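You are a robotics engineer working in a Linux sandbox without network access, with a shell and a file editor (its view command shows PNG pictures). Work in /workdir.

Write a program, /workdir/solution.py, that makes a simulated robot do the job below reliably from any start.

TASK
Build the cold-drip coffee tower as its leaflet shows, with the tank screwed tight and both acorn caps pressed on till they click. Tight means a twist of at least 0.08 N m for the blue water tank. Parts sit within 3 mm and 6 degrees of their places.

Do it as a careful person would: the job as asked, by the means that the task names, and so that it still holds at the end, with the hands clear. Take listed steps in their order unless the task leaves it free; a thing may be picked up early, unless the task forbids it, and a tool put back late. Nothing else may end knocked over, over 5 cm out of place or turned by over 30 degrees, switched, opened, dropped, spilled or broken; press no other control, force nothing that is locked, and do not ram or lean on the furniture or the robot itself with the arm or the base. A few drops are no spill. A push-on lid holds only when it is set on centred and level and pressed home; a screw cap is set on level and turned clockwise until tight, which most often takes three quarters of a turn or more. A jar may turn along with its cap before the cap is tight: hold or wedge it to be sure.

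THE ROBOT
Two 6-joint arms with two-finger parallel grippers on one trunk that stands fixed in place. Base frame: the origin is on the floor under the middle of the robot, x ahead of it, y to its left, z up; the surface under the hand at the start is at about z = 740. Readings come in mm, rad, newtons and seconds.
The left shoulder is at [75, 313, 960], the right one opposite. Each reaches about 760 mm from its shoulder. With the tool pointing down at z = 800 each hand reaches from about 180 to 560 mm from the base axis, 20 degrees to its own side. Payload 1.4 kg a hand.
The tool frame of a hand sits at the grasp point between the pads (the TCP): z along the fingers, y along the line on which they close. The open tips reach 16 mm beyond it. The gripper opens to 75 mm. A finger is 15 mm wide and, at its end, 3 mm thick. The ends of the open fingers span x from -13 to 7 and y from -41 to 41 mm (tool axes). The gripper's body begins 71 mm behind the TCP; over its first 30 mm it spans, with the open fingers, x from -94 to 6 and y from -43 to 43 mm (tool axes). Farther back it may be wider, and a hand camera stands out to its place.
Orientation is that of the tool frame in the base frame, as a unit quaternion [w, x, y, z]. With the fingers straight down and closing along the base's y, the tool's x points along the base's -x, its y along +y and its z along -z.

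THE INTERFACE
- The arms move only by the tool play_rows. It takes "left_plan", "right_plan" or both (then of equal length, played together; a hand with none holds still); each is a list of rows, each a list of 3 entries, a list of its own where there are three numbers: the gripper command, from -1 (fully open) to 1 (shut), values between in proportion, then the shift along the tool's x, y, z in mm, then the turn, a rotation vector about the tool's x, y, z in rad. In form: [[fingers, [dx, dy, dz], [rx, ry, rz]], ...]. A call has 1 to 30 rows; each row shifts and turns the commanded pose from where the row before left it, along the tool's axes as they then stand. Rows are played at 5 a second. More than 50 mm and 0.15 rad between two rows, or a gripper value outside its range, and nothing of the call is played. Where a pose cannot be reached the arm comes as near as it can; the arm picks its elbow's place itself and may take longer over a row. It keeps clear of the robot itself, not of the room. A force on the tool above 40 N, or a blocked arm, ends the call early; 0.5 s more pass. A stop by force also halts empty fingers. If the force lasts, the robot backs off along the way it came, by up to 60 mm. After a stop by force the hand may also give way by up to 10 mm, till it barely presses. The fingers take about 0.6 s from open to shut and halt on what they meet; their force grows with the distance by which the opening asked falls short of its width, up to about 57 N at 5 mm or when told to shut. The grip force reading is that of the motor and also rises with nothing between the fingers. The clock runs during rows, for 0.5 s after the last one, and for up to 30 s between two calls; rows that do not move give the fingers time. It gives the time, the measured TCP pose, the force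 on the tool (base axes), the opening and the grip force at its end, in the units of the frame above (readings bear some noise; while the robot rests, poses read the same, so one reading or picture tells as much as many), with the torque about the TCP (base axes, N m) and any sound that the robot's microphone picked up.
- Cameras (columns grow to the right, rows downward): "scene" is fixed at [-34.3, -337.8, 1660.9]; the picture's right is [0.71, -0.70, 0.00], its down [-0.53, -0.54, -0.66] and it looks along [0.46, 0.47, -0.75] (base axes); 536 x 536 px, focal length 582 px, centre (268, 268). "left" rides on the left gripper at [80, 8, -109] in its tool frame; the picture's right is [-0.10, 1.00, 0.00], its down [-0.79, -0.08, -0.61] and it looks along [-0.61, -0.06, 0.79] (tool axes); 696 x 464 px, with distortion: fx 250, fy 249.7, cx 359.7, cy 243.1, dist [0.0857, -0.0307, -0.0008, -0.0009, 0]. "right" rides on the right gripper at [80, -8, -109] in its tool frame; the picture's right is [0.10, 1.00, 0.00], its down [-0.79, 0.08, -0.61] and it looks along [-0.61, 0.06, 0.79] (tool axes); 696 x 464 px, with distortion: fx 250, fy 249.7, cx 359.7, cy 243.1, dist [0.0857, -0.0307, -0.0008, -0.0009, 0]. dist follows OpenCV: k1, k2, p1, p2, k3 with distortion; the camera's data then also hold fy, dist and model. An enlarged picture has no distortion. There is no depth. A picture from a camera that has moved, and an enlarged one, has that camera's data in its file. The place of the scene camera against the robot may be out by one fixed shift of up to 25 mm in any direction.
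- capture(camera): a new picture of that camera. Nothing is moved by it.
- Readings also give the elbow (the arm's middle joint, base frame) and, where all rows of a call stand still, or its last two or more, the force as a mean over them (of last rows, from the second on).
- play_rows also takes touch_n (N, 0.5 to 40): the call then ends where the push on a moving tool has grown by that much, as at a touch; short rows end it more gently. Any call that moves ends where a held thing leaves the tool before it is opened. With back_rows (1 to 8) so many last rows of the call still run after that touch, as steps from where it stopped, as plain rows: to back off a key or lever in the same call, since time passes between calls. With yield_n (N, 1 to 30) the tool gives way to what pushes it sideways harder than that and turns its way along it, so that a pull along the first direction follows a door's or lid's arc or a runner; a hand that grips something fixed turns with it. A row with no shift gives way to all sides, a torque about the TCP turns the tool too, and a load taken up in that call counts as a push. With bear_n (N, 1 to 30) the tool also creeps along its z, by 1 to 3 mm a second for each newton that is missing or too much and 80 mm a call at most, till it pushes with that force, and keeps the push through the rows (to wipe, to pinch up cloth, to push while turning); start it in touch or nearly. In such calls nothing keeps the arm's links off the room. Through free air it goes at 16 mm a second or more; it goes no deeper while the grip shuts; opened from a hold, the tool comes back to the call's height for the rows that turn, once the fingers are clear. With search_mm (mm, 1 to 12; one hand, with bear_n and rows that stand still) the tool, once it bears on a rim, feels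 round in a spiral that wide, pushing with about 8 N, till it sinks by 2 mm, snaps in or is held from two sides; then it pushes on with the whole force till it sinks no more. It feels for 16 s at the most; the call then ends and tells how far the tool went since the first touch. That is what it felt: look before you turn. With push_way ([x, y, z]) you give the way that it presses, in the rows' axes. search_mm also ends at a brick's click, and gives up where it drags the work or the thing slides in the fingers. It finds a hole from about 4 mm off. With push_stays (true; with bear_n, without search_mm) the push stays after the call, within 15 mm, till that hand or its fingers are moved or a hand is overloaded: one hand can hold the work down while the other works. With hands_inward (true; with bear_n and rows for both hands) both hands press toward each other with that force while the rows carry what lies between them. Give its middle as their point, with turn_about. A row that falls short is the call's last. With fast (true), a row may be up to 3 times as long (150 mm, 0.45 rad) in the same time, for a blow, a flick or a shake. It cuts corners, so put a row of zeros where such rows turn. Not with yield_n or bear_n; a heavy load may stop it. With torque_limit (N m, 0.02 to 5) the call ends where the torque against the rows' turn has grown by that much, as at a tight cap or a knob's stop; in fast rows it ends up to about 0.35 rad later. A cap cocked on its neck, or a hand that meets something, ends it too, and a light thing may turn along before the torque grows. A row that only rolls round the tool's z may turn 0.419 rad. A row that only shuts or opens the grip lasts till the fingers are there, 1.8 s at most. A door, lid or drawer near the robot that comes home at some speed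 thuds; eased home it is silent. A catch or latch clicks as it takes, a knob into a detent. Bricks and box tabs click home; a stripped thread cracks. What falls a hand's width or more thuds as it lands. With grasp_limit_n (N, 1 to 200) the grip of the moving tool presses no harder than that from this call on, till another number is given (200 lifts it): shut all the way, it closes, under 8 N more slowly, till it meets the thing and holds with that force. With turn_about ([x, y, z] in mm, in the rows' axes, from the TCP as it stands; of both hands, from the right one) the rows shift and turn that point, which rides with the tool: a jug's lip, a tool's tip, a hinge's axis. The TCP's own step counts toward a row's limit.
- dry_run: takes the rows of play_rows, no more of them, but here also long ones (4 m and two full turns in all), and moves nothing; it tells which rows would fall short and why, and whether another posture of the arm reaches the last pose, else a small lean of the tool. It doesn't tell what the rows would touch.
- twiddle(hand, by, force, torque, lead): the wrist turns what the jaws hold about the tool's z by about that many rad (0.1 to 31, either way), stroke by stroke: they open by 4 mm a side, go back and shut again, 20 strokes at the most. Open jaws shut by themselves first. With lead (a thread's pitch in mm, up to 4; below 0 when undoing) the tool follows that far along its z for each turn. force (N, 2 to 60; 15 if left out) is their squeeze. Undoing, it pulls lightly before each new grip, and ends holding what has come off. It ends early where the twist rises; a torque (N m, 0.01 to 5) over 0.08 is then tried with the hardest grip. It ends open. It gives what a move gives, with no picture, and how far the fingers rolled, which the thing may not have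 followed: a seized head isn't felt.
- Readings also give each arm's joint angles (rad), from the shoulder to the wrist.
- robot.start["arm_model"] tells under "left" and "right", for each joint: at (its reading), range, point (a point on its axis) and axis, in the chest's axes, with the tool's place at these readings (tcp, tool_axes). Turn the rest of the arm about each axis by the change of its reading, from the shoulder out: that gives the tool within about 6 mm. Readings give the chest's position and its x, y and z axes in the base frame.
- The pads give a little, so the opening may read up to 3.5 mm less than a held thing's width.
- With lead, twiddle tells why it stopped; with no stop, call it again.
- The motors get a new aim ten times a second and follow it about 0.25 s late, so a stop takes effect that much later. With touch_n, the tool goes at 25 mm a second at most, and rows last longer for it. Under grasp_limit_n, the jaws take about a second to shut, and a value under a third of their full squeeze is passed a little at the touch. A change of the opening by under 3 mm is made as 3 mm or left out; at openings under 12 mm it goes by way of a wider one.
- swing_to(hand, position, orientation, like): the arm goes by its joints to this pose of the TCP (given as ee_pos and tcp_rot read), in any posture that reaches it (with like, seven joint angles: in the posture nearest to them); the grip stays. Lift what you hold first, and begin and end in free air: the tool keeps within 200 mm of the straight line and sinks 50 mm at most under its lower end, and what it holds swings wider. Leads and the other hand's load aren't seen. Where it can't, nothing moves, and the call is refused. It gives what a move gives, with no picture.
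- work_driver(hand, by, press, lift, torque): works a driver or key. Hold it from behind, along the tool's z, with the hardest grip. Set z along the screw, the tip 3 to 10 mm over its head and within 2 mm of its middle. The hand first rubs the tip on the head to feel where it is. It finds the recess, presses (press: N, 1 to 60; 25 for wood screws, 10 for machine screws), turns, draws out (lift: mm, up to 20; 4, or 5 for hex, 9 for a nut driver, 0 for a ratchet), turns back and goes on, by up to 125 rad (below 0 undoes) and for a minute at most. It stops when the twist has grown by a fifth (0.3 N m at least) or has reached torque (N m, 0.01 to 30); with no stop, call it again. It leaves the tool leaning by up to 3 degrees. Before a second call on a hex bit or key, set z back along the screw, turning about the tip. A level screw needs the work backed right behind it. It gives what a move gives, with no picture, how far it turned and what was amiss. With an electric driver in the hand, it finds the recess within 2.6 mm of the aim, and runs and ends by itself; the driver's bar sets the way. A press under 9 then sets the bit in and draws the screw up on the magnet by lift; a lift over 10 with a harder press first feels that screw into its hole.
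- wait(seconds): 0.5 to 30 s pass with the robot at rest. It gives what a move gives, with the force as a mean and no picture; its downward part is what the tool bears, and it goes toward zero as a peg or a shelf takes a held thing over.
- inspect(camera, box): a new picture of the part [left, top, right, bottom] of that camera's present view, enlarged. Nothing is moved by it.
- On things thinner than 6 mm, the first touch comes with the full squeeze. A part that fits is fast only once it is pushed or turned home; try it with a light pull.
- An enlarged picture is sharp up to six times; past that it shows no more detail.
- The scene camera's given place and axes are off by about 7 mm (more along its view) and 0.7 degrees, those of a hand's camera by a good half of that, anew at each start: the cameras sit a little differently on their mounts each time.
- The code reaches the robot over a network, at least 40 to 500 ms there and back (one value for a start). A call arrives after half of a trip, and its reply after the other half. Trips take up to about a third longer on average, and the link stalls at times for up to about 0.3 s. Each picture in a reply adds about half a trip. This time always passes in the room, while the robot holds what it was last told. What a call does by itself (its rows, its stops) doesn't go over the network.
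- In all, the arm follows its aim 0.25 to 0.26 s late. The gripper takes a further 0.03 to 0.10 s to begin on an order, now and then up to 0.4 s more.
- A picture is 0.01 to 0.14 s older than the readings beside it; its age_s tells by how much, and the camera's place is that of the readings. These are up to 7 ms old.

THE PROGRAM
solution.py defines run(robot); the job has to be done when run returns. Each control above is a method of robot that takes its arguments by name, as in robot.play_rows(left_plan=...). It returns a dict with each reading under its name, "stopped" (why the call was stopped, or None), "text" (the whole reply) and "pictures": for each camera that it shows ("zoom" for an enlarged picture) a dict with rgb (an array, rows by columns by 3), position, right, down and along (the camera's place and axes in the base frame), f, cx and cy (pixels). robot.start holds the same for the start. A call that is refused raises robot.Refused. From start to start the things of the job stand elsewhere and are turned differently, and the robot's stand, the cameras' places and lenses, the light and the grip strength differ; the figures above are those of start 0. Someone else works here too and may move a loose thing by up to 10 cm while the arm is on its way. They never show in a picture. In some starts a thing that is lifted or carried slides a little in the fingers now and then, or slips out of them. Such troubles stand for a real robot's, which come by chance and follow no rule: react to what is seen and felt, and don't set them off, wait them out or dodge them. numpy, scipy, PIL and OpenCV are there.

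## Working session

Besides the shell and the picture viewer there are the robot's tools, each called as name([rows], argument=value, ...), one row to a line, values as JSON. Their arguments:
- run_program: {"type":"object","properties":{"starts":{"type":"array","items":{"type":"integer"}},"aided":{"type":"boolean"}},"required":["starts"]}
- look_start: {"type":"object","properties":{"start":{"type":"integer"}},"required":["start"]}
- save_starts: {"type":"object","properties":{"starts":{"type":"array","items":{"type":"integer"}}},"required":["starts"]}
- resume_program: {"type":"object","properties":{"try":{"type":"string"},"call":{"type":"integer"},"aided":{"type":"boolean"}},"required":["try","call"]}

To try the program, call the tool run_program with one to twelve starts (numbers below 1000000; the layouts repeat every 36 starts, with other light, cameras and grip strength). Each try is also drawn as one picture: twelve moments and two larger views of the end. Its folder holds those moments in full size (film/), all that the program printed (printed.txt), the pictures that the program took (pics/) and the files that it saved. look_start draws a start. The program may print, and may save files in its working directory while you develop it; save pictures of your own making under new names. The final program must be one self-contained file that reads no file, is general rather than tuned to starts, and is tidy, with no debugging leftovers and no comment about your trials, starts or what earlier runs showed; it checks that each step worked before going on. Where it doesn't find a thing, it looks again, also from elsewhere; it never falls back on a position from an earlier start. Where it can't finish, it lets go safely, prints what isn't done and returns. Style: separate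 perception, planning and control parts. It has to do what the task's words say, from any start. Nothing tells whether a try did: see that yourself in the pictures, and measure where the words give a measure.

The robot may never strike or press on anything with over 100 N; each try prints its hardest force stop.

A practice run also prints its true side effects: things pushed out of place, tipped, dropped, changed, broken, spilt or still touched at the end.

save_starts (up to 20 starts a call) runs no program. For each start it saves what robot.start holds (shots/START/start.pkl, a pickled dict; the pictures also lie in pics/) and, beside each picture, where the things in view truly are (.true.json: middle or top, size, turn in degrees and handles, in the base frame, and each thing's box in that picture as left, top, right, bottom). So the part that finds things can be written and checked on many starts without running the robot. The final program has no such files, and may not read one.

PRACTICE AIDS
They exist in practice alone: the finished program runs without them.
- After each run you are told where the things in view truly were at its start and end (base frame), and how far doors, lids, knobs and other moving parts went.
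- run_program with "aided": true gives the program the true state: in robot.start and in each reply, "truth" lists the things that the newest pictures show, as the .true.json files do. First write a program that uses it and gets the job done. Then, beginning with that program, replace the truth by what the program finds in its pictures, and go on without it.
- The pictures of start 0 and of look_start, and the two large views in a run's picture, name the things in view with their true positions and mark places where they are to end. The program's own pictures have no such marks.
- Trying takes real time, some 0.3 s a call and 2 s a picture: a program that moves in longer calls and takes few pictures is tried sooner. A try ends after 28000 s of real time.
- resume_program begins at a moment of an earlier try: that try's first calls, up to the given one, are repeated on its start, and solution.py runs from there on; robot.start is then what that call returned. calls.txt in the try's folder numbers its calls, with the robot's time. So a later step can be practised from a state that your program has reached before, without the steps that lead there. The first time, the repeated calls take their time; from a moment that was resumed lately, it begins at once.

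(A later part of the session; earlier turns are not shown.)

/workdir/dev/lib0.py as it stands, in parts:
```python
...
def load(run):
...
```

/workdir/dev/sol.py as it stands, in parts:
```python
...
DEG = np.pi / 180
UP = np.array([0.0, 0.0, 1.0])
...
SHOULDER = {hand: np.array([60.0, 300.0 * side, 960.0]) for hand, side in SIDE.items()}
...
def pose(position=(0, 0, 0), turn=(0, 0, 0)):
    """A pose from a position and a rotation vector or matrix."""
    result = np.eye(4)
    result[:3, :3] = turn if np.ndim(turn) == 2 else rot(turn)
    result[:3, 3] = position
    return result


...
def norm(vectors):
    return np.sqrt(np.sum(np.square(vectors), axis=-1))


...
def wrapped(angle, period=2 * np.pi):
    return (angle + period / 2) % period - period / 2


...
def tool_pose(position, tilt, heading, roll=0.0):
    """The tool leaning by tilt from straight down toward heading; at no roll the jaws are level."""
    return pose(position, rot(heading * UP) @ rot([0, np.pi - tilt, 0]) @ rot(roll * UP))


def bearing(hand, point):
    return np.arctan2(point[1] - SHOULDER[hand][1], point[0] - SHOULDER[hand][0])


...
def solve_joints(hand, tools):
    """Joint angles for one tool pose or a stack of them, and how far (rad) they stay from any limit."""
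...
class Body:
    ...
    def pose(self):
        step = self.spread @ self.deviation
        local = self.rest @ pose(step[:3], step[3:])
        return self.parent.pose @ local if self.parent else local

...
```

```bash
cd /workdir && cat src/40_perception.py src/41_fit.py
```

```text
# ======================================================================================
# Perception: bodies with uncertain poses, fitted to the edges in the hand cameras' pictures
# ======================================================================================

class Body:
    """Something that rests on a parent, off its resting pose by deviation (in units of its spread)."""

    def __init__(self, name="", shape=None):
        self.name, self.shape = name, shape
        self.parent, self.rest, self.spread, self.deviation = None, np.eye(4), np.zeros((6, 6)), np.zeros(6)

    def settle(self, frame, spread, parent=None, axes=None):
        """Rests it at a pose; the spread (3 in mm, 3 in degrees) holds in its own axes, or in those given."""
        self.parent, self.deviation = parent, np.zeros(6)
        self.rest = inverse(parent.pose) @ frame if parent else frame
        self.spread = np.diag(np.multiply(spread, [1, 1, 1, DEG, DEG, DEG]))
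        if axes is not None:
            self.spread = adjoint(inverse(frame) @ axes) @ self.spread

    @property
    def pose(self):
        step = self.spread @ self.deviation
        local = self.rest @ pose(step[:3], step[3:])
        return self.parent.pose @ local if self.parent else local

    @property
    def position(self):
        return self.pose[:3, 3]

    def twists(self):
        """The twist about the base origin that each unit of deviation gives."""
        return adjoint(self.pose) @ self.spread

    def lineage(self):
        return [self] + (self.parent.lineage() if self.parent else [])


class Hand(Body):
    """Where a tool truly is: on its stand, by the joint readings plus their offsets, sag under weight and play."""
    PLAY = np.array([0.12, 0.08, 0.08, 0.13, 0.13, 0.13]) * DEG
    WEIGHT_CENTRE = (-35.0, 0.0, -100.0)

    def __init__(self, name, start):
        super().__init__(name)
        self.spread = np.diag(self.PLAY)
        self.stand, self.offsets, self.sag, self.lens = np.eye(4), np.zeros(6), np.zeros(6), 1.0
        self.read(start)
        picture = start["pictures"][name]
        axes = Rotation.from_matrix(np.c_[picture["right"], picture["down"], picture["along"]]).as_matrix()
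        self.mount = inverse(forward(name, self.joints)) @ pose(picture["position"], axes)

    def read(self, reply):
        turn = Rotation.from_quat(np.roll(reply[f"{self.name}_tcp_rot"], -1)).as_matrix()
        self.joints = solve_joints(self.name, pose(reply[f"{self.name}_ee_pos"], turn))[0]
        self.opening = reply[f"{self.name}_width"]

    def levers(self, joints):
        """The lever (m) of the gripper's weight about each joint."""
        tool, points, axes = chain(self.name, joints)
        return np.cross(apply(tool, self.WEIGHT_CENTRE) - points, axes)[:, 2] / 1000

    def error(self, joints):
        """True joint angles less read ones."""
        return self.offsets + self.sag * self.levers(joints) + self.spread @ self.deviation

    @property
    def true_joints(self):
        return self.joints + self.error(self.joints)

    @property
    def pose(self):
        return self.stand @ forward(self.name, self.true_joints)

    def joint_twists(self):
        _, points, axes = chain(self.name, self.true_joints)
        return adjoint(self.stand) @ np.vstack([np.cross(points, axes).T, axes.T])

    def twists(self):
        return self.joint_twists() @ self.spread

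    def pieces(self, opening):
        """The gripper's solids in tool axes."""
        fingers = [(piece, pose((0, side * opening / 2, 0))) for side in FINGERS for piece in FINGERS[side]]
        return fingers + [(piece, np.eye(4)) for piece in PALM] + [(CAMERA_CASE, self.mount)]

    def solids(self):
        tool = self.pose
        return [(shape, tool @ frame) for shape, frame in self.pieces(self.opening)]


class View:
    """An undistorted picture from the camera on a hand."""

    def __init__(self, picture, hand):
        self.image, self.hand, self.nominal_focal = np.ascontiguousarray(picture["rgb"]), hand, picture["f"]
        self.centre = np.array([picture["cx"], picture["cy"]]) - 0.5
        self.size = np.array(self.image.shape[1::-1])

    @property
    def focal(self):
        return self.nominal_focal * self.hand.lens

    @property
    def camera(self):
        return self.hand.pose @ self.hand.mount

    def rays(self, pixels):
        return np.c_[(pixels - self.centre) / self.focal, np.ones(len(pixels))]

    def free_of_gripper(self):
        """A mask of the pixels that the hand's own gripper doesn't cover."""
        mask = np.ones(self.image.shape[:2], np.uint8)
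        for shape, frame in self.hand.pieces(self.hand.opening):
            local = apply(inverse(self.hand.mount) @ frame, shape.skin)
            local = local[local[:, 2] > 10]
            if len(local):
                outline = cv2.convexHull((local[:, :2] / local[:, 2:] * self.focal + self.centre).astype(np.int32))
                cv2.fillConvexPoly(mask, outline, 0)
        return cv2.erode(mask, np.ones((9, 9), np.uint8))


def edge_field(image, floor):
    """For each pixel the doubled angle of its gradient, as a vector that nears length 1 above the floor."""
    smooth = cv2.GaussianBlur(image.astype(np.float32), (0, 0), 0.7)
    dx, dy = (cv2.Sobel(smooth, -1, x, 1 - x, scale=1 / 8) for x in (1, 0))
    xx, yy, xy = (cv2.transform(product, np.ones((1, 3))) for product in (dx * dx, dy * dy, dx * dy))
    power = xx + yy
    power += cv2.GaussianBlur(power, (0, 0), 2.5) + np.float32(floor ** 2)
    return cv2.merge([(xx - yy) / power, 2 * xy / power])


def doubled(normals):
    return np.c_[normals[:, 0] ** 2 - normals[:, 1] ** 2, 2 * normals[:, 0] * normals[:, 1]].astype(np.float32)


class Outline:
    """Points on those edges of a body that a view should show."""
    MOST_POINTS = 200
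    FAINTEST = 1.5

    def __init__(self, view, body, solids):
        self.view, self.body = view, body
        frame, camera = body.pose, view.camera
        eye = apply(inverse(frame), camera[:3, 3])
        rows = body.shape.edges(eye, max(1.2, 3 * norm(eye) / view.focal))
        local = apply(inverse(camera) @ frame, rows[:, :3])
        pixels = local[:, :2] / np.maximum(local[:, 2:], 1e-3) * view.focal + view.centre
        rows = rows[np.all((pixels > 5) & (pixels < view.size - 6), axis=1)]
        rows = rows[~hidden(apply(frame, rows[:, :3]), camera[:3, 3], solids)]
        self.rows = rows[np.linspace(0, len(rows) - 1, min(len(rows), self.MOST_POINTS)).astype(int)]
        self.tolerance = np.hypot(0.6, 0.2 * view.focal / np.median(norm(local)))

    def project(self, free=()):
        """Pixels and normals of the points, and how the pixels move with the deviations of the free bodies."""
        frame, camera = self.body.pose, inverse(self.view.camera)
        points = apply(frame, self.rows[:, :3])
        local = apply(camera, points)
        slopes = local[:, :2] / local[:, 2:]
        by_shift = (camera[:2, :3] - slopes[..., None] * camera[2, :3]) * self.view.focal / local[:, 2:, None]
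        tangents = unit(np.einsum("nij,nj->ni", by_shift, self.rows[:, 3:] @ frame[:3, :3].T))
        twists = np.zeros((6, len(free), 6))
        for index, body in enumerate(free):
            sign = (body in self.body.lineage()) - (body is self.view.hand)
            if sign:
                twists[:, index] = sign * body.twists()
        moves = np.concatenate([by_shift, np.cross(points[:, None], by_shift)], axis=2) @ twists.reshape(6, -1)
        return slopes * self.view.focal + self.view.centre, tangents[:, ::-1] * [-1, 1], moves

    def offsets(self, pixels, normals, reach):
        """How far (px) along each normal the likeliest edge lies in the picture; infinite where none does."""
        along = np.arange(-int(reach) - 4, int(reach) + 5)
        spots = (pixels[:, None, None] + along[:, None] * normals[:, None, None]
                 + np.arange(-2, 3)[:, None, None] * (normals[:, ::-1] * [1, -1])[:, None, None])
        strips = cv2.remap(self.view.image, spots.reshape(len(pixels), -1, 2).astype(np.float32), None, cv2.INTER_LINEAR,
                           borderMode=cv2.BORDER_REPLICATE).reshape(len(pixels), 5, -1, 3).astype(np.float32)
        strips = (strips[:, :, :-2] + 2 * strips[:, :, 1:-1] + strips[:, :, 2:]) / 4
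        profile = strips.mean(axis=1)
        slope = norm(profile[:, 2:] - profile[:, :-2]) / 2
        askew = norm(strips[:, 4] + strips[:, 3] - strips[:, 1] - strips[:, 0])[:, 2:-2] / 6
        before, peak, after, along = slope[:, :-2], slope[:, 1:-1], slope[:, 2:], along[3:-3]
        is_edge = (peak > before) & (peak >= after) & (peak > self.FAINTEST) & (peak > 1.7 * askew)
        merit = is_edge * peak ** 0.7 * np.exp(-1.5 * (along / reach) ** 2)
        exact = along + (before - after) / 2 / np.minimum(before - 2 * peak + after, -1e-6)
        return np.take_along_axis(np.where(is_edge, exact, np.inf), merit.argmax(axis=1)[:, None], axis=1)[:, 0]

    def matches(self):
        """For each point, whether the picture has an edge there."""
        return np.abs(self.offsets(*self.project()[:2], 3 * self.tolerance)) < 1.2 * self.tolerance


class Fit:
    """Moves the free bodies, within their spreads, till the outlines lie on the pictures' edges."""
    FEWEST_POINTS = 8

    def __init__(self, free):
        self.free, self.outlines = free, []
        self.information = np.eye(6 * len(free))

    def nudge(self, step):
        for body, part in zip(self.free, step.reshape(-1, 6)):
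            body.deviation = body.deviation + part

    def add(self, view, bodies, solids, search=False):
        outlines = [Outline(view, body, solids) for body in bodies]
        outlines = [outline for outline in outlines if len(outline.rows) >= self.FEWEST_POINTS]
        self.outlines += outlines
        if outlines and search:
            self.search(outlines)
            self.refine((4, 3, 2))

    def search(self, outlines):
        """Tries a grid over the three ways in which outlines of one view are least sure, and takes the best."""
        pixels, normals, moves = map(np.concatenate, zip(*(outline.project(self.free) for outline in outlines)))
        few = slice(None, None, 1 + len(pixels) // 220)
        pixels, normals, moves = pixels[few], doubled(normals[few]), moves[few]
        root = np.linalg.cholesky(np.linalg.inv(self.information))
        _, sizes, ways = np.linalg.svd((moves @ root).reshape(2 * len(pixels), -1), full_matrices=False)
        sizes, ways = sizes[:3] / np.sqrt(len(pixels)) + 1e-6, ways[:3] @ root.T
        field = edge_field(outlines[0].view.image, 2 * Outline.FAINTEST)
        pitch = next(pitch for pitch in 2.5 * 1.2 ** np.arange(40) if np.prod(2 * (3 * sizes // pitch) + 1) < 5000)
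        centres, spans = np.zeros((1, 3)), 3 * sizes
        while pitch > 1.2:
            steps = [np.arange(-(span // pitch), span // pitch + 1) * pitch for span in spans]
            tries = (centres[:, None] + np.stack(np.meshgrid(*steps), axis=-1).reshape(-1, 3) / sizes).reshape(-1, 3)
            spots = pixels + (tries @ (moves @ ways.T).reshape(-1, 3).T).reshape(len(tries), -1, 2)
            found = cv2.remap(cv2.GaussianBlur(field, (0, 0), 0.45 * pitch), spots.astype(np.float32), None, cv2.INTER_LINEAR)
            merit = found.reshape(len(tries), -1) @ normals.ravel() * np.exp(-norm(tries) ** 2 / 40)
            centres, spans, pitch = tries[np.argsort(-merit)[:60]], np.minimum(spans, pitch / 2), pitch / 2
        self.nudge(centres[0] @ ways)

    def refine(self, reaches):
        for reach in reaches:
            self.information = np.eye(len(self.information))
            pull = -np.concatenate([body.deviation for body in self.free])
            for outline in self.outlines:
                pixels, normals, moves = outline.project(self.free)
                misses = outline.offsets(pixels, normals, reach * outline.tolerance) / outline.tolerance
                found = np.isfinite(misses)
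                rows, misses = np.einsum("ni,nij->nj", normals, moves)[found] / outline.tolerance, misses[found]
                weights = min(1.0, 40 / len(pixels)) / (1 + (2.5 * misses / reach) ** 2)
                self.information += rows.T @ (rows * weights[:, None])
                pull += rows.T @ (misses * weights)
            self.nudge(np.linalg.solve(self.information, pull))

    def support(self, body):
        """The share of a body's edge points that the pictures bear out; few points count for less."""
        matches = [outline.matches() for outline in self.outlines if outline.body is body]
        return sum(map(np.sum, matches)) / (sum(map(len, matches)) + self.FEWEST_POINTS)
```

```bash
cd /workdir && cat src/42_calibration.py src/43_finder.py; cat dev/lib0.py dev/data.py build.py
```

```text
def locate_camera(hand, views):
    """Corrects a camera's mount by the gripper's edges, which alone stay sharp in the mean of its views."""
    mean = copy.copy(views[0])
    mean.image, mean.hand = np.rint(sum(view.image.astype(np.float32) for view in views) / len(views)).astype(np.uint8), hand
    gripper = Body("gripper", Wire(np.multiply(GRIPPER_EDGES, [1, SIDE[hand.name], 1])))
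    gripper.settle(hand.pose, (3.5, 3.5, 3.5, 0.3, 0.3, 0.3), hand)
    fit = Fit([gripper])
    fit.add(mean, [gripper], [], search=True)
    fit.refine((3, 2, 2))
    if fit.support(gripper) > 0.7:
        hand.mount = inverse(gripper.pose) @ hand.pose @ hand.mount


def feature_tracks(views):
    """Follows spots of texture through the views: for each sighting its view, its spot and its pixel."""
    sift = cv2.SIFT_create(1600, contrastThreshold=0.01, enable_precise_upscale=True)
    pixels, looks = [], []
    for view in views:
        spots, look = sift.detectAndCompute(cv2.cvtColor(view.image, cv2.COLOR_RGB2GRAY), view.free_of_gripper())
        pixels.append(np.array([spot.pt for spot in spots]))
        looks.append(np.sqrt(look / look.sum(axis=1, keepdims=True)))
    starts = np.cumsum([0] + [len(spots) for spots in pixels])
    links = []
    for a, b in itertools.combinations(range(len(views)), 2):
        unlike = 1 - looks[a] @ looks[b].T
        best, two = unlike.argmin(axis=1), np.partition(unlike, 1, axis=1)[:, :2]
        first = np.nonzero((two[:, 0] < 0.64 * two[:, 1]) & (two[:, 0] <= unlike.min(axis=0)[best]))[0]
        if len(first) >= 20:
            agree = cv2.findEssentialMat(views[a].rays(pixels[a][first])[:, :2], views[b].rays(pixels[b][best[first]])[:, :2],
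                                         np.eye(3), cv2.USAC_MAGSAC, 0.999, 0.7 / views[a].focal)[1]
            if agree is not None and agree.sum() >= 15:
                links.append(np.c_[starts[a] + first, starts[b] + best[first]][agree.ravel() > 0])
    links = np.vstack(links).T
    labels = connected_components(coo_matrix((np.ones(links.shape[1]), links), (starts[-1],) * 2), directed=False)[1]
    kept = np.bincount(labels)[labels] >= 3
    view_of = np.repeat(np.arange(len(views)), np.diff(starts))
    return view_of[kept], np.unique(labels[kept], return_inverse=True)[1], np.vstack(pixels)[kept]


def summed(index, values, count):
    """Sums the values that share an index."""
    picker = coo_matrix((np.ones(len(index)), (index, np.arange(len(index)))), (count, len(index)))
    return (picker @ values.reshape(len(index), -1)).reshape(count, *values.shape[1:])


class Calibration:
    """Finds each arm's reading errors by a bundle adjustment of wide views through the arms' kinematics.

    Unknown for a hand: joint offsets, sags, its stand, the camera's turn about the TCP and its focal length.
    Unknown for a view: the joints' play. A spot is a direction and a nearness as seen from MIDDLE.
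    What ties all this to the base frame is that a tool pointing down is read at nearly its true place.
    """
    SPREAD = np.r_[np.array([1, 1, 1, 3, 2, 3, 0, 0.3, 0.3, 0.8, 1.5, 0.5]) * DEG, 30, 30, 30,
                   np.array([0.3, 2, 1, 0.2, 0.2, 0.2]) * DEG, 0.001]
    USUAL_SAG = np.array([0, 1.1, 0.2, 3.0, 7.6, 0.5]) * DEG
    DOWNWARD_AT = [(300, 250, 980), (400, 300, 850), (400, 150, 780), (500, 200, 780)]
    DOWNWARD_ERROR, DOWNWARD_SPREAD = np.array([1.0, 0.0, 1.7]), np.array([1.5, 3.5, 0.8])
    MIDDLE = np.array([300.0, 100.0, 1050.0])

    def __init__(self, hands, views):
        self.hands, self.views, self.mounts = hands, views, [hand.mount for hand in hands]
        self.downward = []
        for hand, (x, y, z) in itertools.product(hands, self.DOWNWARD_AT):
            self.downward.append(copy.copy(hand))
            self.downward[-1].joints = solve_joints(hand.name, tool_pose((x, y * SIDE[hand.name], z), 0, 0))[0]
        self.postures = [view.hand for view in views] + self.downward
        self.values = np.zeros(len(hands) * len(self.SPREAD) + 6 * len(self.postures))
        self.view_of, self.spot_of, pixels = feature_tracks(views)
        self.rays = views[0].rays(pixels)
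        cameras = np.array([view.camera for view in views])[self.view_of]
        guesses = cameras[:, :3, 3] - self.MIDDLE + 700 * np.einsum("nij,nj->ni", cameras[:, :3, :3], unit(self.rays))
        self.spots = unit(summed(self.spot_of, np.c_[guesses / 1000, np.ones(len(guesses))], self.spot_of.max() + 1))

    def publish(self):
        """Writes the values into the hands, and returns how each posture's twist and lens depend on them."""
        size = len(self.SPREAD)
        basis = np.zeros((len(self.postures), 7, len(self.values)))
        for number, (hand, mount) in enumerate(zip(self.hands, self.mounts)):
            own = slice(number * size, (number + 1) * size)
            offsets, sag, shift, lean, turn, lens = np.split(self.values[own] * self.SPREAD, [6, 12, 15, 18, 21])
            found = dict(offsets=offsets, sag=sag + self.USUAL_SAG, stand=pose(shift, lean),
                         mount=pose(turn=turn) @ mount, lens=1 + lens[0])
            vars(hand).update(found)
            for index, posture in enumerate(self.postures):
                if posture.name == hand.name:
                    play = len(self.hands) * size + 6 * index + np.arange(6)
                    vars(posture).update(found, deviation=self.values[play])
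                    joints = posture.joint_twists()
                    basis[index, :, own] = self.SPREAD * block_diag(
                        np.c_[joints, joints * posture.levers(posture.joints), np.eye(6), adjoint(posture.pose)[:, 3:]], 1)
                    basis[index][:6, play] = posture.twists()
        return basis.reshape(-1, len(self.values))

    def downward_terms(self):
        """The normal equations (a matrix with its right side) that hold each downward tool near its reading."""
        terms = []
        for posture in self.downward:
            miss = forward(posture.name, posture.joints)[:3, 3] + self.DOWNWARD_ERROR - posture.position
            rows = np.c_[np.eye(3), np.cross(posture.position, np.eye(3)), np.zeros(3), miss] / self.DOWNWARD_SPREAD[:, None]
            terms.append(rows.T[:7] @ rows)
        return terms

    def improve(self, tolerance):
        """One Gauss-Newton step with the spots eliminated; gives the misses (px) before it."""
        basis, count = self.publish(), len(self.postures)
        cameras = np.array([view.camera for view in self.views])[self.view_of]
        lenses = np.array([view.hand.lens for view in self.views])[self.view_of]
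        eyes, spots = cameras[:, :3, 3], self.spots[self.spot_of]
        rays = unit(np.c_[self.rays[:, :2], lenses])
        seen = np.einsum("nij,nj->ni", cameras[:, :3, :3], rays)
        sight = spots[:, :3] + spots[:, 3:] * (self.MIDDLE - eyes) / 1000
        way = unit(sight)
        across = (np.eye(3) - way[:, :, None] * way[:, None]) / norm(sight)[:, None, None]
        by_spot = np.concatenate([across, across @ (self.MIDDLE - eyes)[..., None] / 1000], axis=2)
        by_shift = -across * spots[:, 3:, None] / 1000
        by_turn = np.cross(eyes[:, None], by_shift) + np.cross(np.eye(3), seen[:, None])
        by_lens = (seen * rays[:, 2:] - cameras[:, :3, 2]) * rays[:, 2:]
        misses = norm(seen - way) * self.views[0].focal
        weights = self.views[0].focal / max(0.4, tolerance / 2) / np.sqrt(1 + (misses / tolerance) ** 2)
        rows = np.concatenate([by_spot, by_shift, by_turn, by_lens[..., None], (seen - way)[..., None]], axis=2)
        rows *= weights[:, None, None]
        products = rows.transpose(0, 2, 1) @ rows
        of_spot = summed(self.spot_of, products[:, :4], len(self.spots))
        of_view = np.vstack([summed(self.view_of, products[:, 4:11, 4:], len(self.views)), self.downward_terms()])
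        mixed = summed(self.spot_of * count + self.view_of, products[:, 4:11, :4], len(self.spots) * count)
        mixed = mixed.reshape(len(self.spots), -1, 4)
        loose = np.linalg.inv(of_spot[..., :4] + np.eye(4) + 1e6 * self.spots[:, :, None] * self.spots[:, None])
        passed = mixed @ loose
        matrix = block_diag(*of_view[..., :7]) - np.tensordot(passed, mixed, axes=([0, 2], [0, 2]))
        pull = of_view[..., 7].ravel() - np.einsum("mij,mj->i", passed, of_spot[..., 11])
        step = np.linalg.solve(basis.T @ matrix @ basis + np.eye(len(self.values)), basis.T @ pull - self.values)
        self.values = self.values + step
        self.spots = unit(self.spots + np.einsum("mij,mj->mi", loose, of_spot[..., 11] - (basis @ step) @ mixed))
        return misses

    def solve(self):
        """Calibrates the hands; gives the share of sightings explained, and the spots that are well placed."""
        for tolerance in np.maximum(60 * 0.65 ** np.arange(20), 0.4):
            misses = self.improve(tolerance)
        self.publish()
        sure = (np.bincount(self.spot_of, misses < 0.7) >= 4) & (self.spots[:, 3] > 0.1)
        return np.mean(misses < 0.7), self.MIDDLE + 1000 * self.spots[sure, :3] / self.spots[sure, 3:]


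class Finder:
    """Proposes places for upright shapes from maps of the edges that many views agree on at each height."""
    CELL, LEVEL = 1.25, 3.0

    def __init__(self, views, low, high):
        self.views, self.low = views, np.array(low, float)
        self.size = tuple(int(span / self.CELL) for span in np.subtract(high, low))
        self.masks = [view.free_of_gripper() for view in views]
        self.maps = {}

    def edge_map(self, level):
        if level not in self.maps:
            total, weight = 0.0, 0.3
            for view, mask in zip(self.views, self.masks):
                camera = inverse(view.camera)
                lens = np.array([[view.focal, 0, view.centre[0]], [0, view.focal, view.centre[1]], [0, 0, 1]])
                warp = lens @ np.c_[camera[:3, :2] * self.CELL, apply(camera, [*self.low, level * self.LEVEL])]
                image, seen = (cv2.warpPerspective(source, warp, self.size, flags=cv2.INTER_LINEAR | cv2.WARP_INVERSE_MAP)
                               for source in (view.image, mask))
                eye = view.camera[:3, 3] - [*self.low, level * self.LEVEL]
                x, y = (((np.arange(self.size[k]) * self.CELL - eye[k]) / eye[2]).astype(np.float32) for k in (0, 1))
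                share = cv2.erode(seen, np.ones((7, 7), np.uint8)) / (1 + (x ** 2 + y[:, None] ** 2) ** 2)
                total = total + edge_field(image, 2 * Outline.FAINTEST) * share[..., None]
                weight = weight + share
            self.maps[level] = (total / weight[..., None]).astype(np.float16)
        return self.maps[level].astype(np.float32)

    def merits(self, rows):
        """For each cell, how well the edge rows (point and tangent about the origin) lie on the maps there."""
        half = int(np.abs(rows[:, :2]).max() / self.CELL) + 2
        levels, total = np.rint(rows[:, 2] / self.LEVEL), 0.0
        for level in np.unique(levels):
            some = rows[levels == level]
            stamp = np.zeros((2 * half + 1, 2 * half + 1, 2), np.float32)
            cells = np.rint(some[:, :2] / self.CELL).astype(int) + half
            np.add.at(stamp, (cells[:, 1], cells[:, 0]), -doubled(some[:, 3:5]))
            total = total + cv2.matchTemplate(cv2.copyMakeBorder(self.edge_map(level), *[half] * 4, 0), stamp, cv2.TM_CCORR)
        return total / len(rows)

    def propose(self, shape, foot, count):
        """The likeliest poses of a shape whose foot is at a given height."""
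        rows = shape.top_edges(self.CELL)
        best, yaws = np.full(self.size[::-1], -1.0), np.zeros(self.size[::-1])
        for yaw in np.arange(0, np.pi, 3.5 / shape.radius) if isinstance(shape, Plate) else [0.0]:
            frame = pose(foot * UP, yaw * UP)
            merits = self.merits(np.c_[apply(frame, rows[:, :3]), rows[:, 3:] @ frame[:3, :3].T])
            yaws[merits > best] = yaw
            best = np.maximum(best, merits)
        frames = []
        for _ in range(count):
            _, merit, _, cell = cv2.minMaxLoc(best)
            frames.append((merit, pose([*(self.low + np.multiply(cell, self.CELL)), foot], yaws[cell[::-1]] * UP)))
            cv2.circle(best, cell, 5, -1, -1)
        return frames
import numpy as np, pickle, time
from scipy.spatial.transform import Rotation as Rot
np.set_printoptions(precision=3,suppress=True,linewidth=200)
SIDE={'left':1,'right':-1}
def rv(v): return Rot.from_rotvec(v).as_matrix()
def vr(R): return Rot.from_matrix(R).as_rotvec()
def pose(R,t):
    T=np.eye(4);T[:3,:3]=R;T[:3,3]=t;return T
def inv(T): return pose(T[:3,:3].T,-T[:3,:3].T@T[:3,3])
R0=np.array([[0,0,1.],[0,1,0],[-1,0,0]])
LO=np.array([-2.583,-1.535,0.035,-1.535,0.035,-2.059]);HI=np.array([3.019,2.059,3.054,1.535,3.106,2.059])
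def fk(hand,q):
    s=SIDE[hand]
    a=q[1]+q[2];b=a+q[3]
    r=20+264*np.sin(q[1])+245*np.sin(a)-60*np.cos(a)+74.05*np.sin(b)
    z=264*np.cos(q[1])+245*np.cos(a)+60*np.sin(a)+74.05*np.cos(b)
    Y=rv([0,0,-s*q[0]])
    R=Y@rv([0,b-np.pi/2,0])@rv([0,0,s*(q[4]-np.pi/2)])@rv([-s*q[5],0,0])@R0
    return pose(R,np.array([60,300*s,960])+Y@[r,0,z]+R@[44,0,166.3])
def ik(hand,T):
    s=SIDE[hand];R=T[:3,:3]
    W=T[:3,3]-R@[44,0,166.3]-[60,300*s,960]
    yaw=np.arctan2(W[1],W[0])
    M=rv([0,0,-yaw])@R@R0.T
    p,y,x=Rot.from_matrix(M).as_euler('YZX')
    b=p+np.pi/2
    r=np.hypot(W[0],W[1])-20-74.05*np.sin(b);z=W[2]-74.05*np.cos(b)
    L=np.hypot(245,60);d=np.hypot(r,z)
    c=(d*d-264**2-L*L)/(2*264*L)
    if abs(c)>1: return None
    e=np.arccos(c)
    q2=np.arctan2(r,z)-np.arctan2(L*np.sin(e),264+L*c)
    q3=e+np.arctan2(60,245)
    q=np.array([-s*yaw,q2,q3,b-q2-q3,np.pi/2+s*y,-s*x])
    if (q<LO).any() or (q>HI).any(): return None
    return q
def tool(p,tilt=0,az=0,roll=0):
    t,a,r=np.radians([tilt,az,roll])
    return pose(rv([0,0,a])@rv([0,-t,0])@np.diag([-1.,1,-1])@rv([0,0,r]),p)
def readpose(r,h):
    q=r[h+'_tcp_rot'];return pose(Rot.from_quat(list(q[1:])+[q[0]]).as_matrix(),r[h+'_ee_pos'])
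def readq(r,h): return np.delete(r[h+'_joint angles'],2)
def campose(p): return pose(np.array([p['right'],p['down'],p['along']]).T,p['position'])
class Rec:
    def __init__(s,robot):
        s._r=robot;s.start=robot.start;s.Refused=robot.Refused;s.f=open('log.pkl','wb');s.tag=None
        s._put('start',{},robot.start)
    def _put(s,name,kw,r):
        r=dict(r);r['pictures']={c:{k:v for k,v in p.items() if k!='rgb'} for c,p in r.get('pictures',{}).items()}
        pickle.dump(dict(name=name,kw=kw,r=r,tag=s.tag),s.f);s.f.flush()
    def __getattr__(s,name):
        def f(**kw):
            r=getattr(s._r,name)(**kw);s._put(name,kw,r);return r
        return f
def load(run):
    import glob
    out=[]
    with open(run+'/log.pkl','rb') as f:
        while True:
            try: out.append(pickle.load(f))
            except EOFError: break
    pics=[p for p in sorted(glob.glob(run+'/pics/*.png'),key=lambda p:int(p.split('/')[-1].split('_')[0])) if not p.split('/')[-1].startswith('000_')]
    i=0
    for e in out[1:]:
        for c,p in e['r']['pictures'].items():
            if i<len(pics): p['file']=pics[i]
            i+=1
    return out
class Arm:
    def __init__(s,robot,h):
        s.robot=robot;s.h=h;s.r=robot.start;s.cmd=readpose(s.r,h);s.g=-1
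    def rows(s,Ts):
        out=[];c=s.cmd
        for T in Ts:
            D=inv(c)@T;out.append([s.g,D[:3,3].tolist(),vr(D[:3,:3]).tolist()]);c=T
        return out
    def play(s,Ts,**kw):
        for i in range(0,len(Ts),30):
            rows=s.rows(Ts[i:i+30]);s.cmd=Ts[i:i+30][-1]
            s.robot.tag=dict(h=s.h,cmd=s.cmd)
            s.r=s.robot.play_rows(**{s.h+'_plan':rows},**kw)
            if s.r['stopped']: print('STOPPED',s.r['stopped']);break
        return s.r
    def jmove(s,T,hold=0):
        q0=ik(s.h,s.cmd);q1=ik(s.h,T)
        n=1
        while True:
            Ts=[fk(s.h,q0+(q1-q0)*k/n) for k in range(1,n+1)]
            if all(np.linalg.norm(r[1])<45 and np.linalg.norm(r[2])<0.14 for r in s.rows(Ts)): break
            n+=1
        return s.play(Ts+[T]*hold)
    def line(s,T,step=40,hold=0,**kw):
        D=inv(s.cmd)@T;w=vr(D[:3,:3]);n=int(max(np.linalg.norm(D[:3,3])/step,np.linalg.norm(w)/0.14))+1
        return s.play([s.cmd@pose(rv(w*k/n),D[:3,3]*k/n) for k in range(1,n+1)]+[T]*hold,**kw)
    def grip(s,w,**kw):
        s.g=float(1-2*w/75);return s.play([s.cmd],**kw)
    @property
    def T(s): return readpose(s.r,s.h)
    @property
    def q(s): return readq(s.r,s.h)
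import sys,os; sys.path.insert(0,'/workdir/dev')
os.environ['OPENBLAS_NUM_THREADS']='1'
from sol import *
import lib0,pickle,time
cv2.setNumThreads(1)
def pic(p): return dict(p,rgb=cv2.imread(p['file'])[...,::-1])
def survey_data(run):
    L=lib0.load(run);hands={h:Hand(h,L[0]['r']) for h in HANDS};wide=[];near=[];truth={}
    for e in L:
        for t in e['r'].get('truth',[]) or []: truth[(t['name'],*t['centre'])]=t
        if 'left_ee_pos' in e['r']:
            for h in hands.values(): h.read(e['r'])
        if e['name']=='inspect' and len(near)<20:
            p=pic(e['r']['pictures']['zoom'])
            if e['kw']['box'][0]==0: wide.append(View(p,copy.copy(hands[e['kw']['camera']])))
            else: near.append(View(p,wide[-1].hand))
    return hands,wide,near,list(truth.values())
def calibrated(s):
    run=f'runs/008_start{s}';_,wide,near,truth=survey_data(run);hands,P,X=pickle.load(open(run+'/cal.pkl','rb'))
    for a,b,p in zip(wide,near,P): a.hand=b.hand=p
    return hands,wide,near,truth,X
TRUE={'base':'tower base','carafe':'small carafe','funnel':'carafe funnel','collar':'brass collar','cup':'amber brew cup','filter':'stemmed filter','dish':'drip dish','valve':'drip valve','lid':'tank lid','tank':'blue water tank'}
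def draw(view,outlines,scale=1,crop=None):
    im=np.ascontiguousarray(view.image[...,::-1]);o=np.zeros(2);P=[(a.project()[0],a.matches()) for a in outlines if a.view is view]
    if crop and P:
        u=np.vstack([p for p,_ in P]);c=(u.min(0)+u.max(0))/2;scale=crop/(np.ptp(u,axis=0).max()*1.2+8);o=crop/2-scale*c
        im=cv2.warpAffine(im,np.c_[np.eye(2)*scale,o],(crop,crop),flags=cv2.INTER_CUBIC)
    for p,m in P:
        for a,k in zip(p*scale+o,m): cv2.circle(im,(int(a[0]*16),int(a[1]*16)),14,(0,255,0) if k else (0,0,255),-1,cv2.LINE_AA,4)
    return im
import glob,sys
src=''.join(open(f).read() for f in sorted(glob.glob('/workdir/src/*.py')))
open('/workdir/dev/sol.py','w').write(src)
if len(sys.argv)>1:
    open('/workdir/solution.py','w').write(src+('' if sys.argv[1]=='final' else '\n\n'+open(sys.argv[1]).read()))
```

View /workdir/start0/pics/000_scene.png

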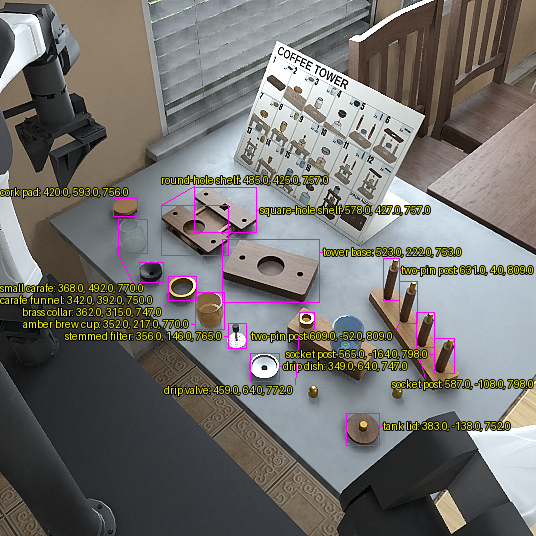

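View /workdir/tmp/leaf.png

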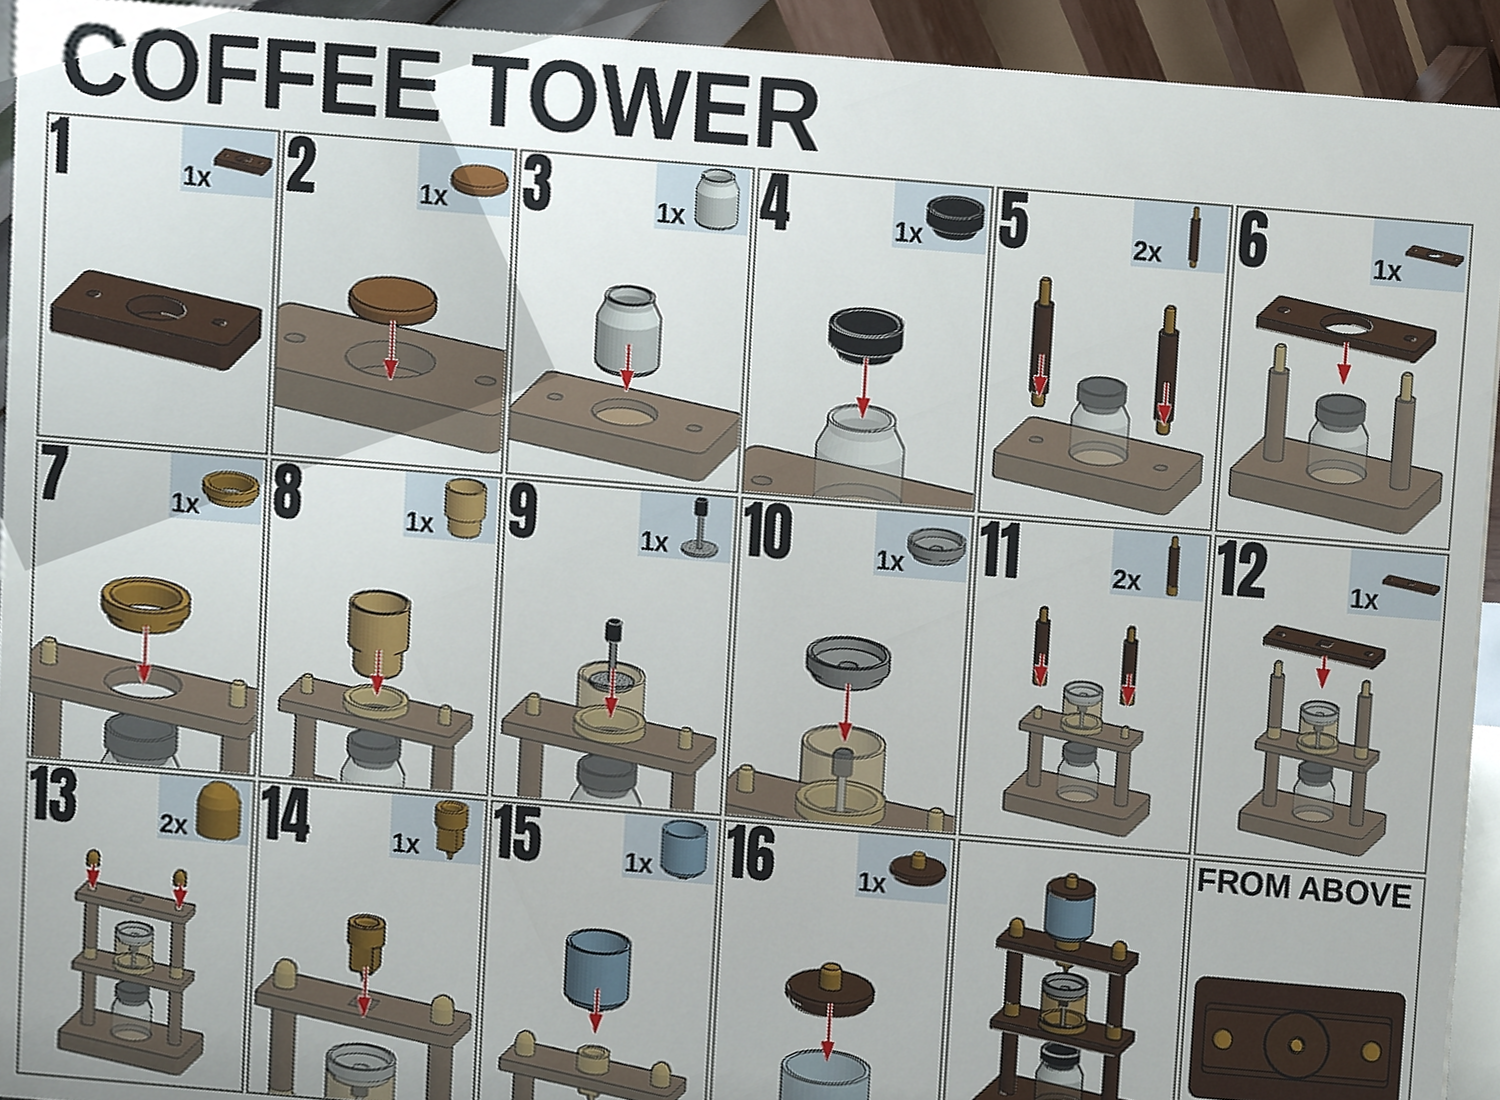

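```bash
cd /workdir && cat shots/0/*.true.json | head -c 5000; ls shots/0 shots/0/pics 2>/dev/null; cat solution.py; cat tmp/t.py; cat dev/cal.py; ls runs/008_start2 runs/008_start2/pics | head -40
```

```text
shots/0:
pics
start.pkl

shots/0/pics:
000_left.json
000_left.png
000_left.true.json
000_right.json
000_right.png
000_right.true.json
000_scene.json
000_scene.png
000_scene.true.json
import sys,os; sys.path.insert(0,'/workdir/dev')
from lib0 import *
S={'left':[(300,330,980,10,60,10),(380,270,940,0,20,0),(330,190,1030,25,15,-25),(370,70,950,5,-35,0),(480,140,960,15,25,20),(430,200,1060,35,-50,-30),(480,330,950,15,-40,-20),(470,460,960,20,50,-10),(330,380,1040,15,-15,15),(360,500,950,5,5,0)],
'right':[(340,-260,950,5,15,0),(480,-230,960,20,10,-15),(400,-200,1060,35,65,30),(500,-150,960,25,60,20),(360,-10,1000,15,50,15),(450,20,970,25,10,0),(470,-60,960,20,-10,-20),(380,-110,940,0,-15,0),(300,-120,970,10,-25,-15),(330,-260,1040,20,5,15)]}
def run(robot):
    sys.stdout=open('out.txt','w',buffering=1)
    robot=Rec(robot)
    A={h:Arm(robot,h) for h in S}
    A['right'].jmove(tool([300,-330,1000],10,0))
    for h in S:
        for s in S[h]:
            A[h].jmove(tool(s[:3],*s[3:]),hold=1)
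            robot.inspect(camera=h,box=[0,0,696,464]);robot.inspect(camera=h,box=[165,0,555,260])
    if not os.getcwd().endswith(('start2','start3')): return
    L=A['left'];R=A['right'];T=tool([525,205,900],30,-11);q0=ik('left',T)
    L.jmove(tool([480,205,960],30,-11));L.line(T,hold=1)
    rng=np.random.default_rng(0)
    def go(tag,*qs):
        L.play([fk('left',q) for q in qs]);print(tag,*((qs[-1]-q0)*1000).round(1),*((ik('left',L.T)-q0)*1000).round(1),*(L.T[:3,3]-T[:3,3]).round(2))
    w=np.array([0,0,0,1,1,1.])*1e-3
    for d in list(range(0,24,2))+list(range(24,-16,-2)): go('A',q0+d*w)
    for k in range(16):
        d=rng.uniform(-10,10,6);go('B',q0+(d-40)*w,q0+(d-40)*w,q0+(d-12)*w,q0+d*w)
    for d in range(0,36,3): go('C',q0+[0,d*1e-3,0,0,0,0])
    L.line(T)
    for k in range(20):
        d=rng.uniform(-8,8,6);q=q0.copy();q[3:]=(ik('left',L.T)+(d+np.sign(d)*[0,0,0,10,7,7])*w)[3:];go('D',q)
    def rep(n,a=L): print(n,a.cmd[:3,3].round(1),a.T[:3,3],a.r['stopped'],[l for l in a.r['text'].split('\n') if not l.startswith(('left_','right_','chest','time'))])
    L.line(tool([480,205,980],10,-11));rep('E0')
    L.line(tool([480,205,1100],10,-11));rep('E1')
    L.line(tool([480,205,980],10,-11));rep('E2')
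    L.jmove(tool([420,60,1000],55,-40));rep('F0')
    R.jmove(tool([420,-60,1050],55,40));rep('F1',R)
    for y in (-20,10,30,50,60):
        R.line(tool([420,y,1050],55,40));rep('F',R)
    robot.inspect(camera='right',box=[0,0,696,464]);robot.capture(camera='scene')
    R.line(tool([420,-60,1050],55,40));rep('F',R)
import sys; sys.path.insert(0,'/workdir/dev')
from data import *
np.set_printoptions(precision=1)
FOOT={'base':740,'round-hole shelf':752,'square-hole shelf':752,'rack':740,'block':740,'cork pad':752,'carafe':740,'funnel':740,'collar':740,'cup':740,'filter':740,'dish':740,'acorn cap':740,'valve':749,'tank':770,'lid':740}
for s in sys.argv[1:]:
    hands,wide,near,truth,X=calibrated(s);F=Finder(near,(250,-340),(850,730));R={}
    for name,foot in FOOT.items():
        sh=SHAPES[name];out=R[name]=[];T=[t for t in truth if t['name']==TRUE.get(name,name)]
        for m,fr in F.propose(sh,foot,10 if 'cap' in name else 4):
            b=Body(name,sh);b.settle(fr,(3,3,2,0,0,2*isinstance(sh,Plate)));fit=Fit([b])
            for v in near: fit.add(v,[b],v.hand.solids()+([] if sh.clear else [(sh,fr)]))
            fit.refine((4,3,2));e=min([b.position[:2]-t['centre'][:2] for t in T],key=norm) if T and 'cap' not in name else None
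            out.append((m,fit.support(b),e,b.pose,foot))
    pickle.dump(R,open(f'tmp/det{s}.pkl','wb'))
import sys; sys.path.insert(0,'/workdir/dev')
from data import *
np.set_printoptions(precision=1)
for s in sys.argv[1:]:
    run=f'runs/008_start{s}';hands,wide,near,truth=survey_data(run)
    for h in hands.values(): locate_camera(h,[v for v in wide if v.hand.name==h.name])
    for v in wide: v.hand.mount=hands[v.hand.name].mount
    t=time.time();C=Calibration(list(hands.values()),wide);t1=time.time();share,X=C.solve()
    print(s,'t %.1f %.1f'%(t1-t,time.time()-t1),len(C.rays),'share %.2f'%share,len(X),'min per view',np.bincount(C.view_of,minlength=20).min(),'play',C.values[44:].reshape(-1,6).std(0),'max',abs(C.values[:44]).max().round(1))
    pickle.dump((hands,[v.hand for v in wide],X),open(run+'/cal.pkl','wb'))
runs/008_start2:
cal.pkl
calls.txt
film
film.png
log.pkl
out.txt
pics
printed.txt
solution.py
truecam.pkl

runs/008_start2/pics:
000_left.json
000_left.png
000_right.json
000_right.png
000_scene.json
000_scene.png
003_zoom.json
003_zoom.png
004_zoom.json
004_zoom.png
007_zoom.json
007_zoom.png
008_zoom.json
008_zoom.png
010_zoom.json
010_zoom.png
011_zoom.json
011_zoom.png
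013_zoom.json
013_zoom.png
014_zoom.json
014_zoom.png
017_zoom.json
017_zoom.png
018_zoom.json
018_zoom.png
020_zoom.jsoncat: 'shots/0/*.true.json': No such file or directory
```

```bash
cd /workdir && python3 -c "
import json;d=json.load(open('shots/0/pics/000_scene.true.json'));print(json.dumps(d)[:900])"
cat > tmp/t.py <<'E'
import sys; sys.path.insert(0,'/workdir/dev')
from data import *
import json
def layout(s):
    out={}
    for c in ('scene','left','right'):
        d=json.load(open(f'shots/{s}/pics/000_{c}.true.json'))
        for t in (d if isinstance(d,list) else d['things']): out.setdefault(t['name'],t)
    return out
for s in range(20):
    L=layout(s);b=L['tower base'];c=np.array(b['centre']);yaw=[v for k,v in b.items() if 'turn' in k][0]*DEG
    line='%2d (%d,%d) yaw %4.0f rel %4.0f d %d'%(s,*c[:2],yaw/DEG,wrapped(yaw-bearing('left',c)+np.pi/2,np.pi)/DEG,norm(c[:2]-SHOULDER['left'][:2]))
    for z in (888,980):
      for lean,offs in ((0,[0]),(0,[-40,0,40]),(12,[0]),(20,[0])):
        best=(-9,)
        for flip in (0,np.pi):
          for t in np.arange(-70,46,5):
           for o in offs:
            for sg in (1,-1):
                F=pose([*c[:2],z],(yaw+flip)*UP)@pose([o,0,0],[sg*lean*DEG,0,0])@tool_pose((0,0,0),t*DEG,0)@pose([-2,0,-14])
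                q,r=solve_joints('left',F);best=max(best,(r,t))
        line+=' |%5.2f %3d'%best
      line+='  ||'
    print(line)
E
python3 tmp/t.py; for r in 005 006 007; do echo == $r; tail -n +3 runs/${r}_start1/solution.py | head -40; done
```

```text
{"time_s": 0.0, "things": [{"name": "tower base", "centre": [523.0, 222.0, 753.0], "size": [180.0, 100.0, 26.0], "yaw": -66.0, "tilt": 0, "foot_top_z": [740.0, 766.0], "box": [222, 239, 319, 302]}, {"name": "cork pad", "centre": [420.0, 593.0, 756.0], "size": [55.0, 55.0, 9.0], "yaw": -96.0, "tilt": 0, "foot_top_z": [752.0, 761.0], "box": [113, 198, 137, 216]}, {"name": "small carafe", "centre": [368.0, 492.0, 770.0], "size": [55.0, 55.0, 60.0], "yaw": -67.0, "tilt": 0, "foot_top_z": [740.0, 800.0], "box": [118, 219, 147, 253]}, {"name": "carafe funnel", "centre": [342.0, 392.0, 750.0], "size": [46.0, 46.0, 20.0], "yaw": -96.0, "tilt": 0, "foot_top_z": [740.0, 760.0], "box": [139, 262, 163, 282]}, {"name": "two-pin post", "centre": [631.0, 4.0, 809.0], "size": [18.0, 18.0, 122.0], "yaw": -111.0, "tilt": 0, "foot_top_z": [748.0, 870.0], "box": [383, 258, 399, 300]}, {"name": "two-pin post
== 005
def run(robot):
    sys.stdout=open('out.txt','w',buffering=1)
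    robot=Rec(robot)
    L=Arm(robot,'left');R=Arm(robot,'right')
    R.jmove(tool([270,-430,1010]))
    for T in [tool([520,220,860],5,-10),tool([540,220,960],35,-10)]:
        L.jmove(T,hold=3)
        q0=ik('left',T);d=np.array([1,1,-1,1,1,1.])
        for k in list(range(0,15))+list(range(15,-15,-1))+list(range(-15,1)):
            q=q0+d*k*0.003
            L.play([fk('left',q)]*2)
            print('S',k*3,(L.q-q0)*d*1000,L.r['left_wrist_force'],L.r['left_moment'])
        for n in [1,3,10,25]:
            cur=0
            for tgt in [0.06,-0.06,0]:
                L.play([fk('left',q0+d*(cur+(tgt-cur)*k/n)) for k in range(1,n+1)]);cur=tgt
                a=((L.q-q0)*d-tgt)*1000
                L.r=robot.wait(seconds=0.5)
                b=((L.q-q0)*d-tgt)*1000
                L.play([L.cmd]*2)
                print('V',n,tgt,a.round(1),b.round(1),(((L.q-q0)*d-tgt)*1000).round(1))
== 006
def run(robot):
    sys.stdout=open('out.txt','w',buffering=1)
    robot=Rec(robot)
    L=Arm(robot,'left');R=Arm(robot,'right')
    R.jmove(tool([270,-430,1010]))
    T=tool([520,300,880],15,0);q0=ik('left',T)
    def at(d): return pose(T[:3,:3],T[:3,3]+d)
    def rep(n):
        print(n,'cmd',(L.cmd[:3,3]-T[:3,3]).round(1),'err',(L.T[:3,3]-L.cmd[:3,3]).round(1),'dq',((L.q-q0)*1000).round(0),'eq',((L.q-ik('left',L.cmd))*1000).round(0),L.r.get('left_mean force',L.r['left_wrist_force']),L.r['time_s'])
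    L.jmove(at([0,0,30]));rep('arrive')
    L.line(T);rep('down')
    L.play([T]*10);rep('still')
    for j in [1,2,3,0]:
        for a in [10,20,30,40,20,0,-20,-40,0]:
            L.play([fk('left',q0+np.eye(6)[j]*a/1000)]);rep(f'J{j+1} {a}')
    L.line(at([0,0,30]));L.line(T);rep('down')
    for k in range(1,16): L.play([at([0,0,-2*k])]);rep('z')
    for k in range(14,-1,-2): L.play([at([0,0,-2*k])]);rep('z')
    L.line(at([0,0,30]));L.line(T);rep('down')
    for k in [1,2,3,4,5,6,5,4,3,2,1,0,-1,-2,-3,-4]: L.play([at([k,0,0])]);rep('x')
    L.line(at([0,0,30]));L.line(T);rep('down')
    for k in [1,2,3,4,3,2,1,0,-1,-2,-3]: L.play([at([0,k,0])]);rep('y')
    for rr in range(3):
        L.line(at([20-20*rr,10,30]));L.line(T);rep('down')
        L.play([fk('left',q0+np.array([8,30,25,20,15,15])/1000*(-1)**k*(1-k/12)) for k in range(13)]);rep('dither')
    for n in [3,10,30]:
        L.line(at([0,0,30]));L.line(T);rep('down')
        L.play([at([0,0,-20*k/n]) for k in range(1,n+1)]);rep(f'slow{n}')
    L.line(at([0,0,30]));L.line(T);rep('down')
    L.play([at([0,0,0.05*(k%2)]) for k in range(1,21)]);rep('tiny')
    L.play([at([0,0,-20])],touch_n=5);rep('touch')
== 007
def run(robot):
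    sys.stdout=open('out.txt','w',buffering=1)
    robot=Rec(robot)
    L=Arm(robot,'left');R=Arm(robot,'right')
    R.jmove(tool([400,-500,1010],20,-30))
    p=robot.start['pictures']['scene'];C=inv(campose(p))
    def shot(P,half):
        X=C@P;u=p['f']*X[:2]/X[2]+268
        h=max(45,p['f']*half/X[2]);u=np.clip(u,h,536-h)
        robot.inspect(camera='scene',box=[int(u[0]-h),int(u[1]-h),int(u[0]+h),int(u[1]+h)])
    for az,w in [(-20,0),(-110,75),(-110,18),(70,18)]:
        T=tool([300,60,975],5,az)
        if ik('left',T) is None: T=tool([260,120,975],0,az)
        if ik('left',T) is None: print('no',az);continue
        L.jmove(T);L.grip(w)
        shot(L.T@[0,0,-110,1],150);shot(L.T@[0,0,-25,1],50)
        robot.inspect(camera='left',box=[260,140,460,340])
    L.grip(0)
    T=tool([530,200,800],30,-12);q0=ik('left',T)
    def at(d): return pose(T[:3,:3],T[:3,3]+d)
    def rep(n):
        print(n,(L.cmd[:3,3]-T[:3,3]).round(1),(L.T[:3,3]-T[:3,3]).round(1),'eq',((L.q-ik('left',L.cmd))*1000).round(0),L.r.get('left_mean force',L.r['left_wrist_force']),L.r['left_moment'],L.r['time_s'],[l for l in L.r['text'].split('\n') if not l.startswith(('left','right','chest','time'))])
    L.jmove(at([0,0,100]));L.line(T);rep('down')
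    for k in range(1,13):
        L.play([at([0,0,-15-5*k])]*3);rep('z')
        if L.r['stopped'] or L.r['left_wrist_force'][2]>28: break
    L.line(at([0,0,10]));rep('up')
    L.line(at([0,0,-60]),step=4,touch_n=4);rep('touch')
    L.play([L.cmd]*3);rep('still')
    L.line(at([0,0,-30]),hold=2);rep('up30')
    q=Rot.from_matrix(T[:3,:3]).as_quat()
    L.r=robot.swing_to(hand='left',position=T[:3,3].tolist(),orientation=[q[3],*q[:3]]);L.cmd=T;rep('swing')
    L.line(at([0,0,-20]));rep('down')
    for n in [5,15,25]:
        L.play([L.cmd]*15,bear_n=n,push_way=(T[:3,:3].T@[0,0,-1]).tolist());rep(f'bear{n}')
        L.play([L.cmd]*3);rep('still')
    L.line(at([0,0,10]),hold=2);rep('up30')Traceback (most recent call last):
  File "/workdir/tmp/t.py", line 11, in <module>
    L=layout(s);b=L['tower base'];c=np.array(b['centre']);yaw=[v for k,v in b.items() if 'turn' in k][0]*DEG
                                                              ~~~~~~~~~~~~~~~~~~~~~~~~~~~~~~~~~~~~~~~^^^
IndexError: list index out of range
```

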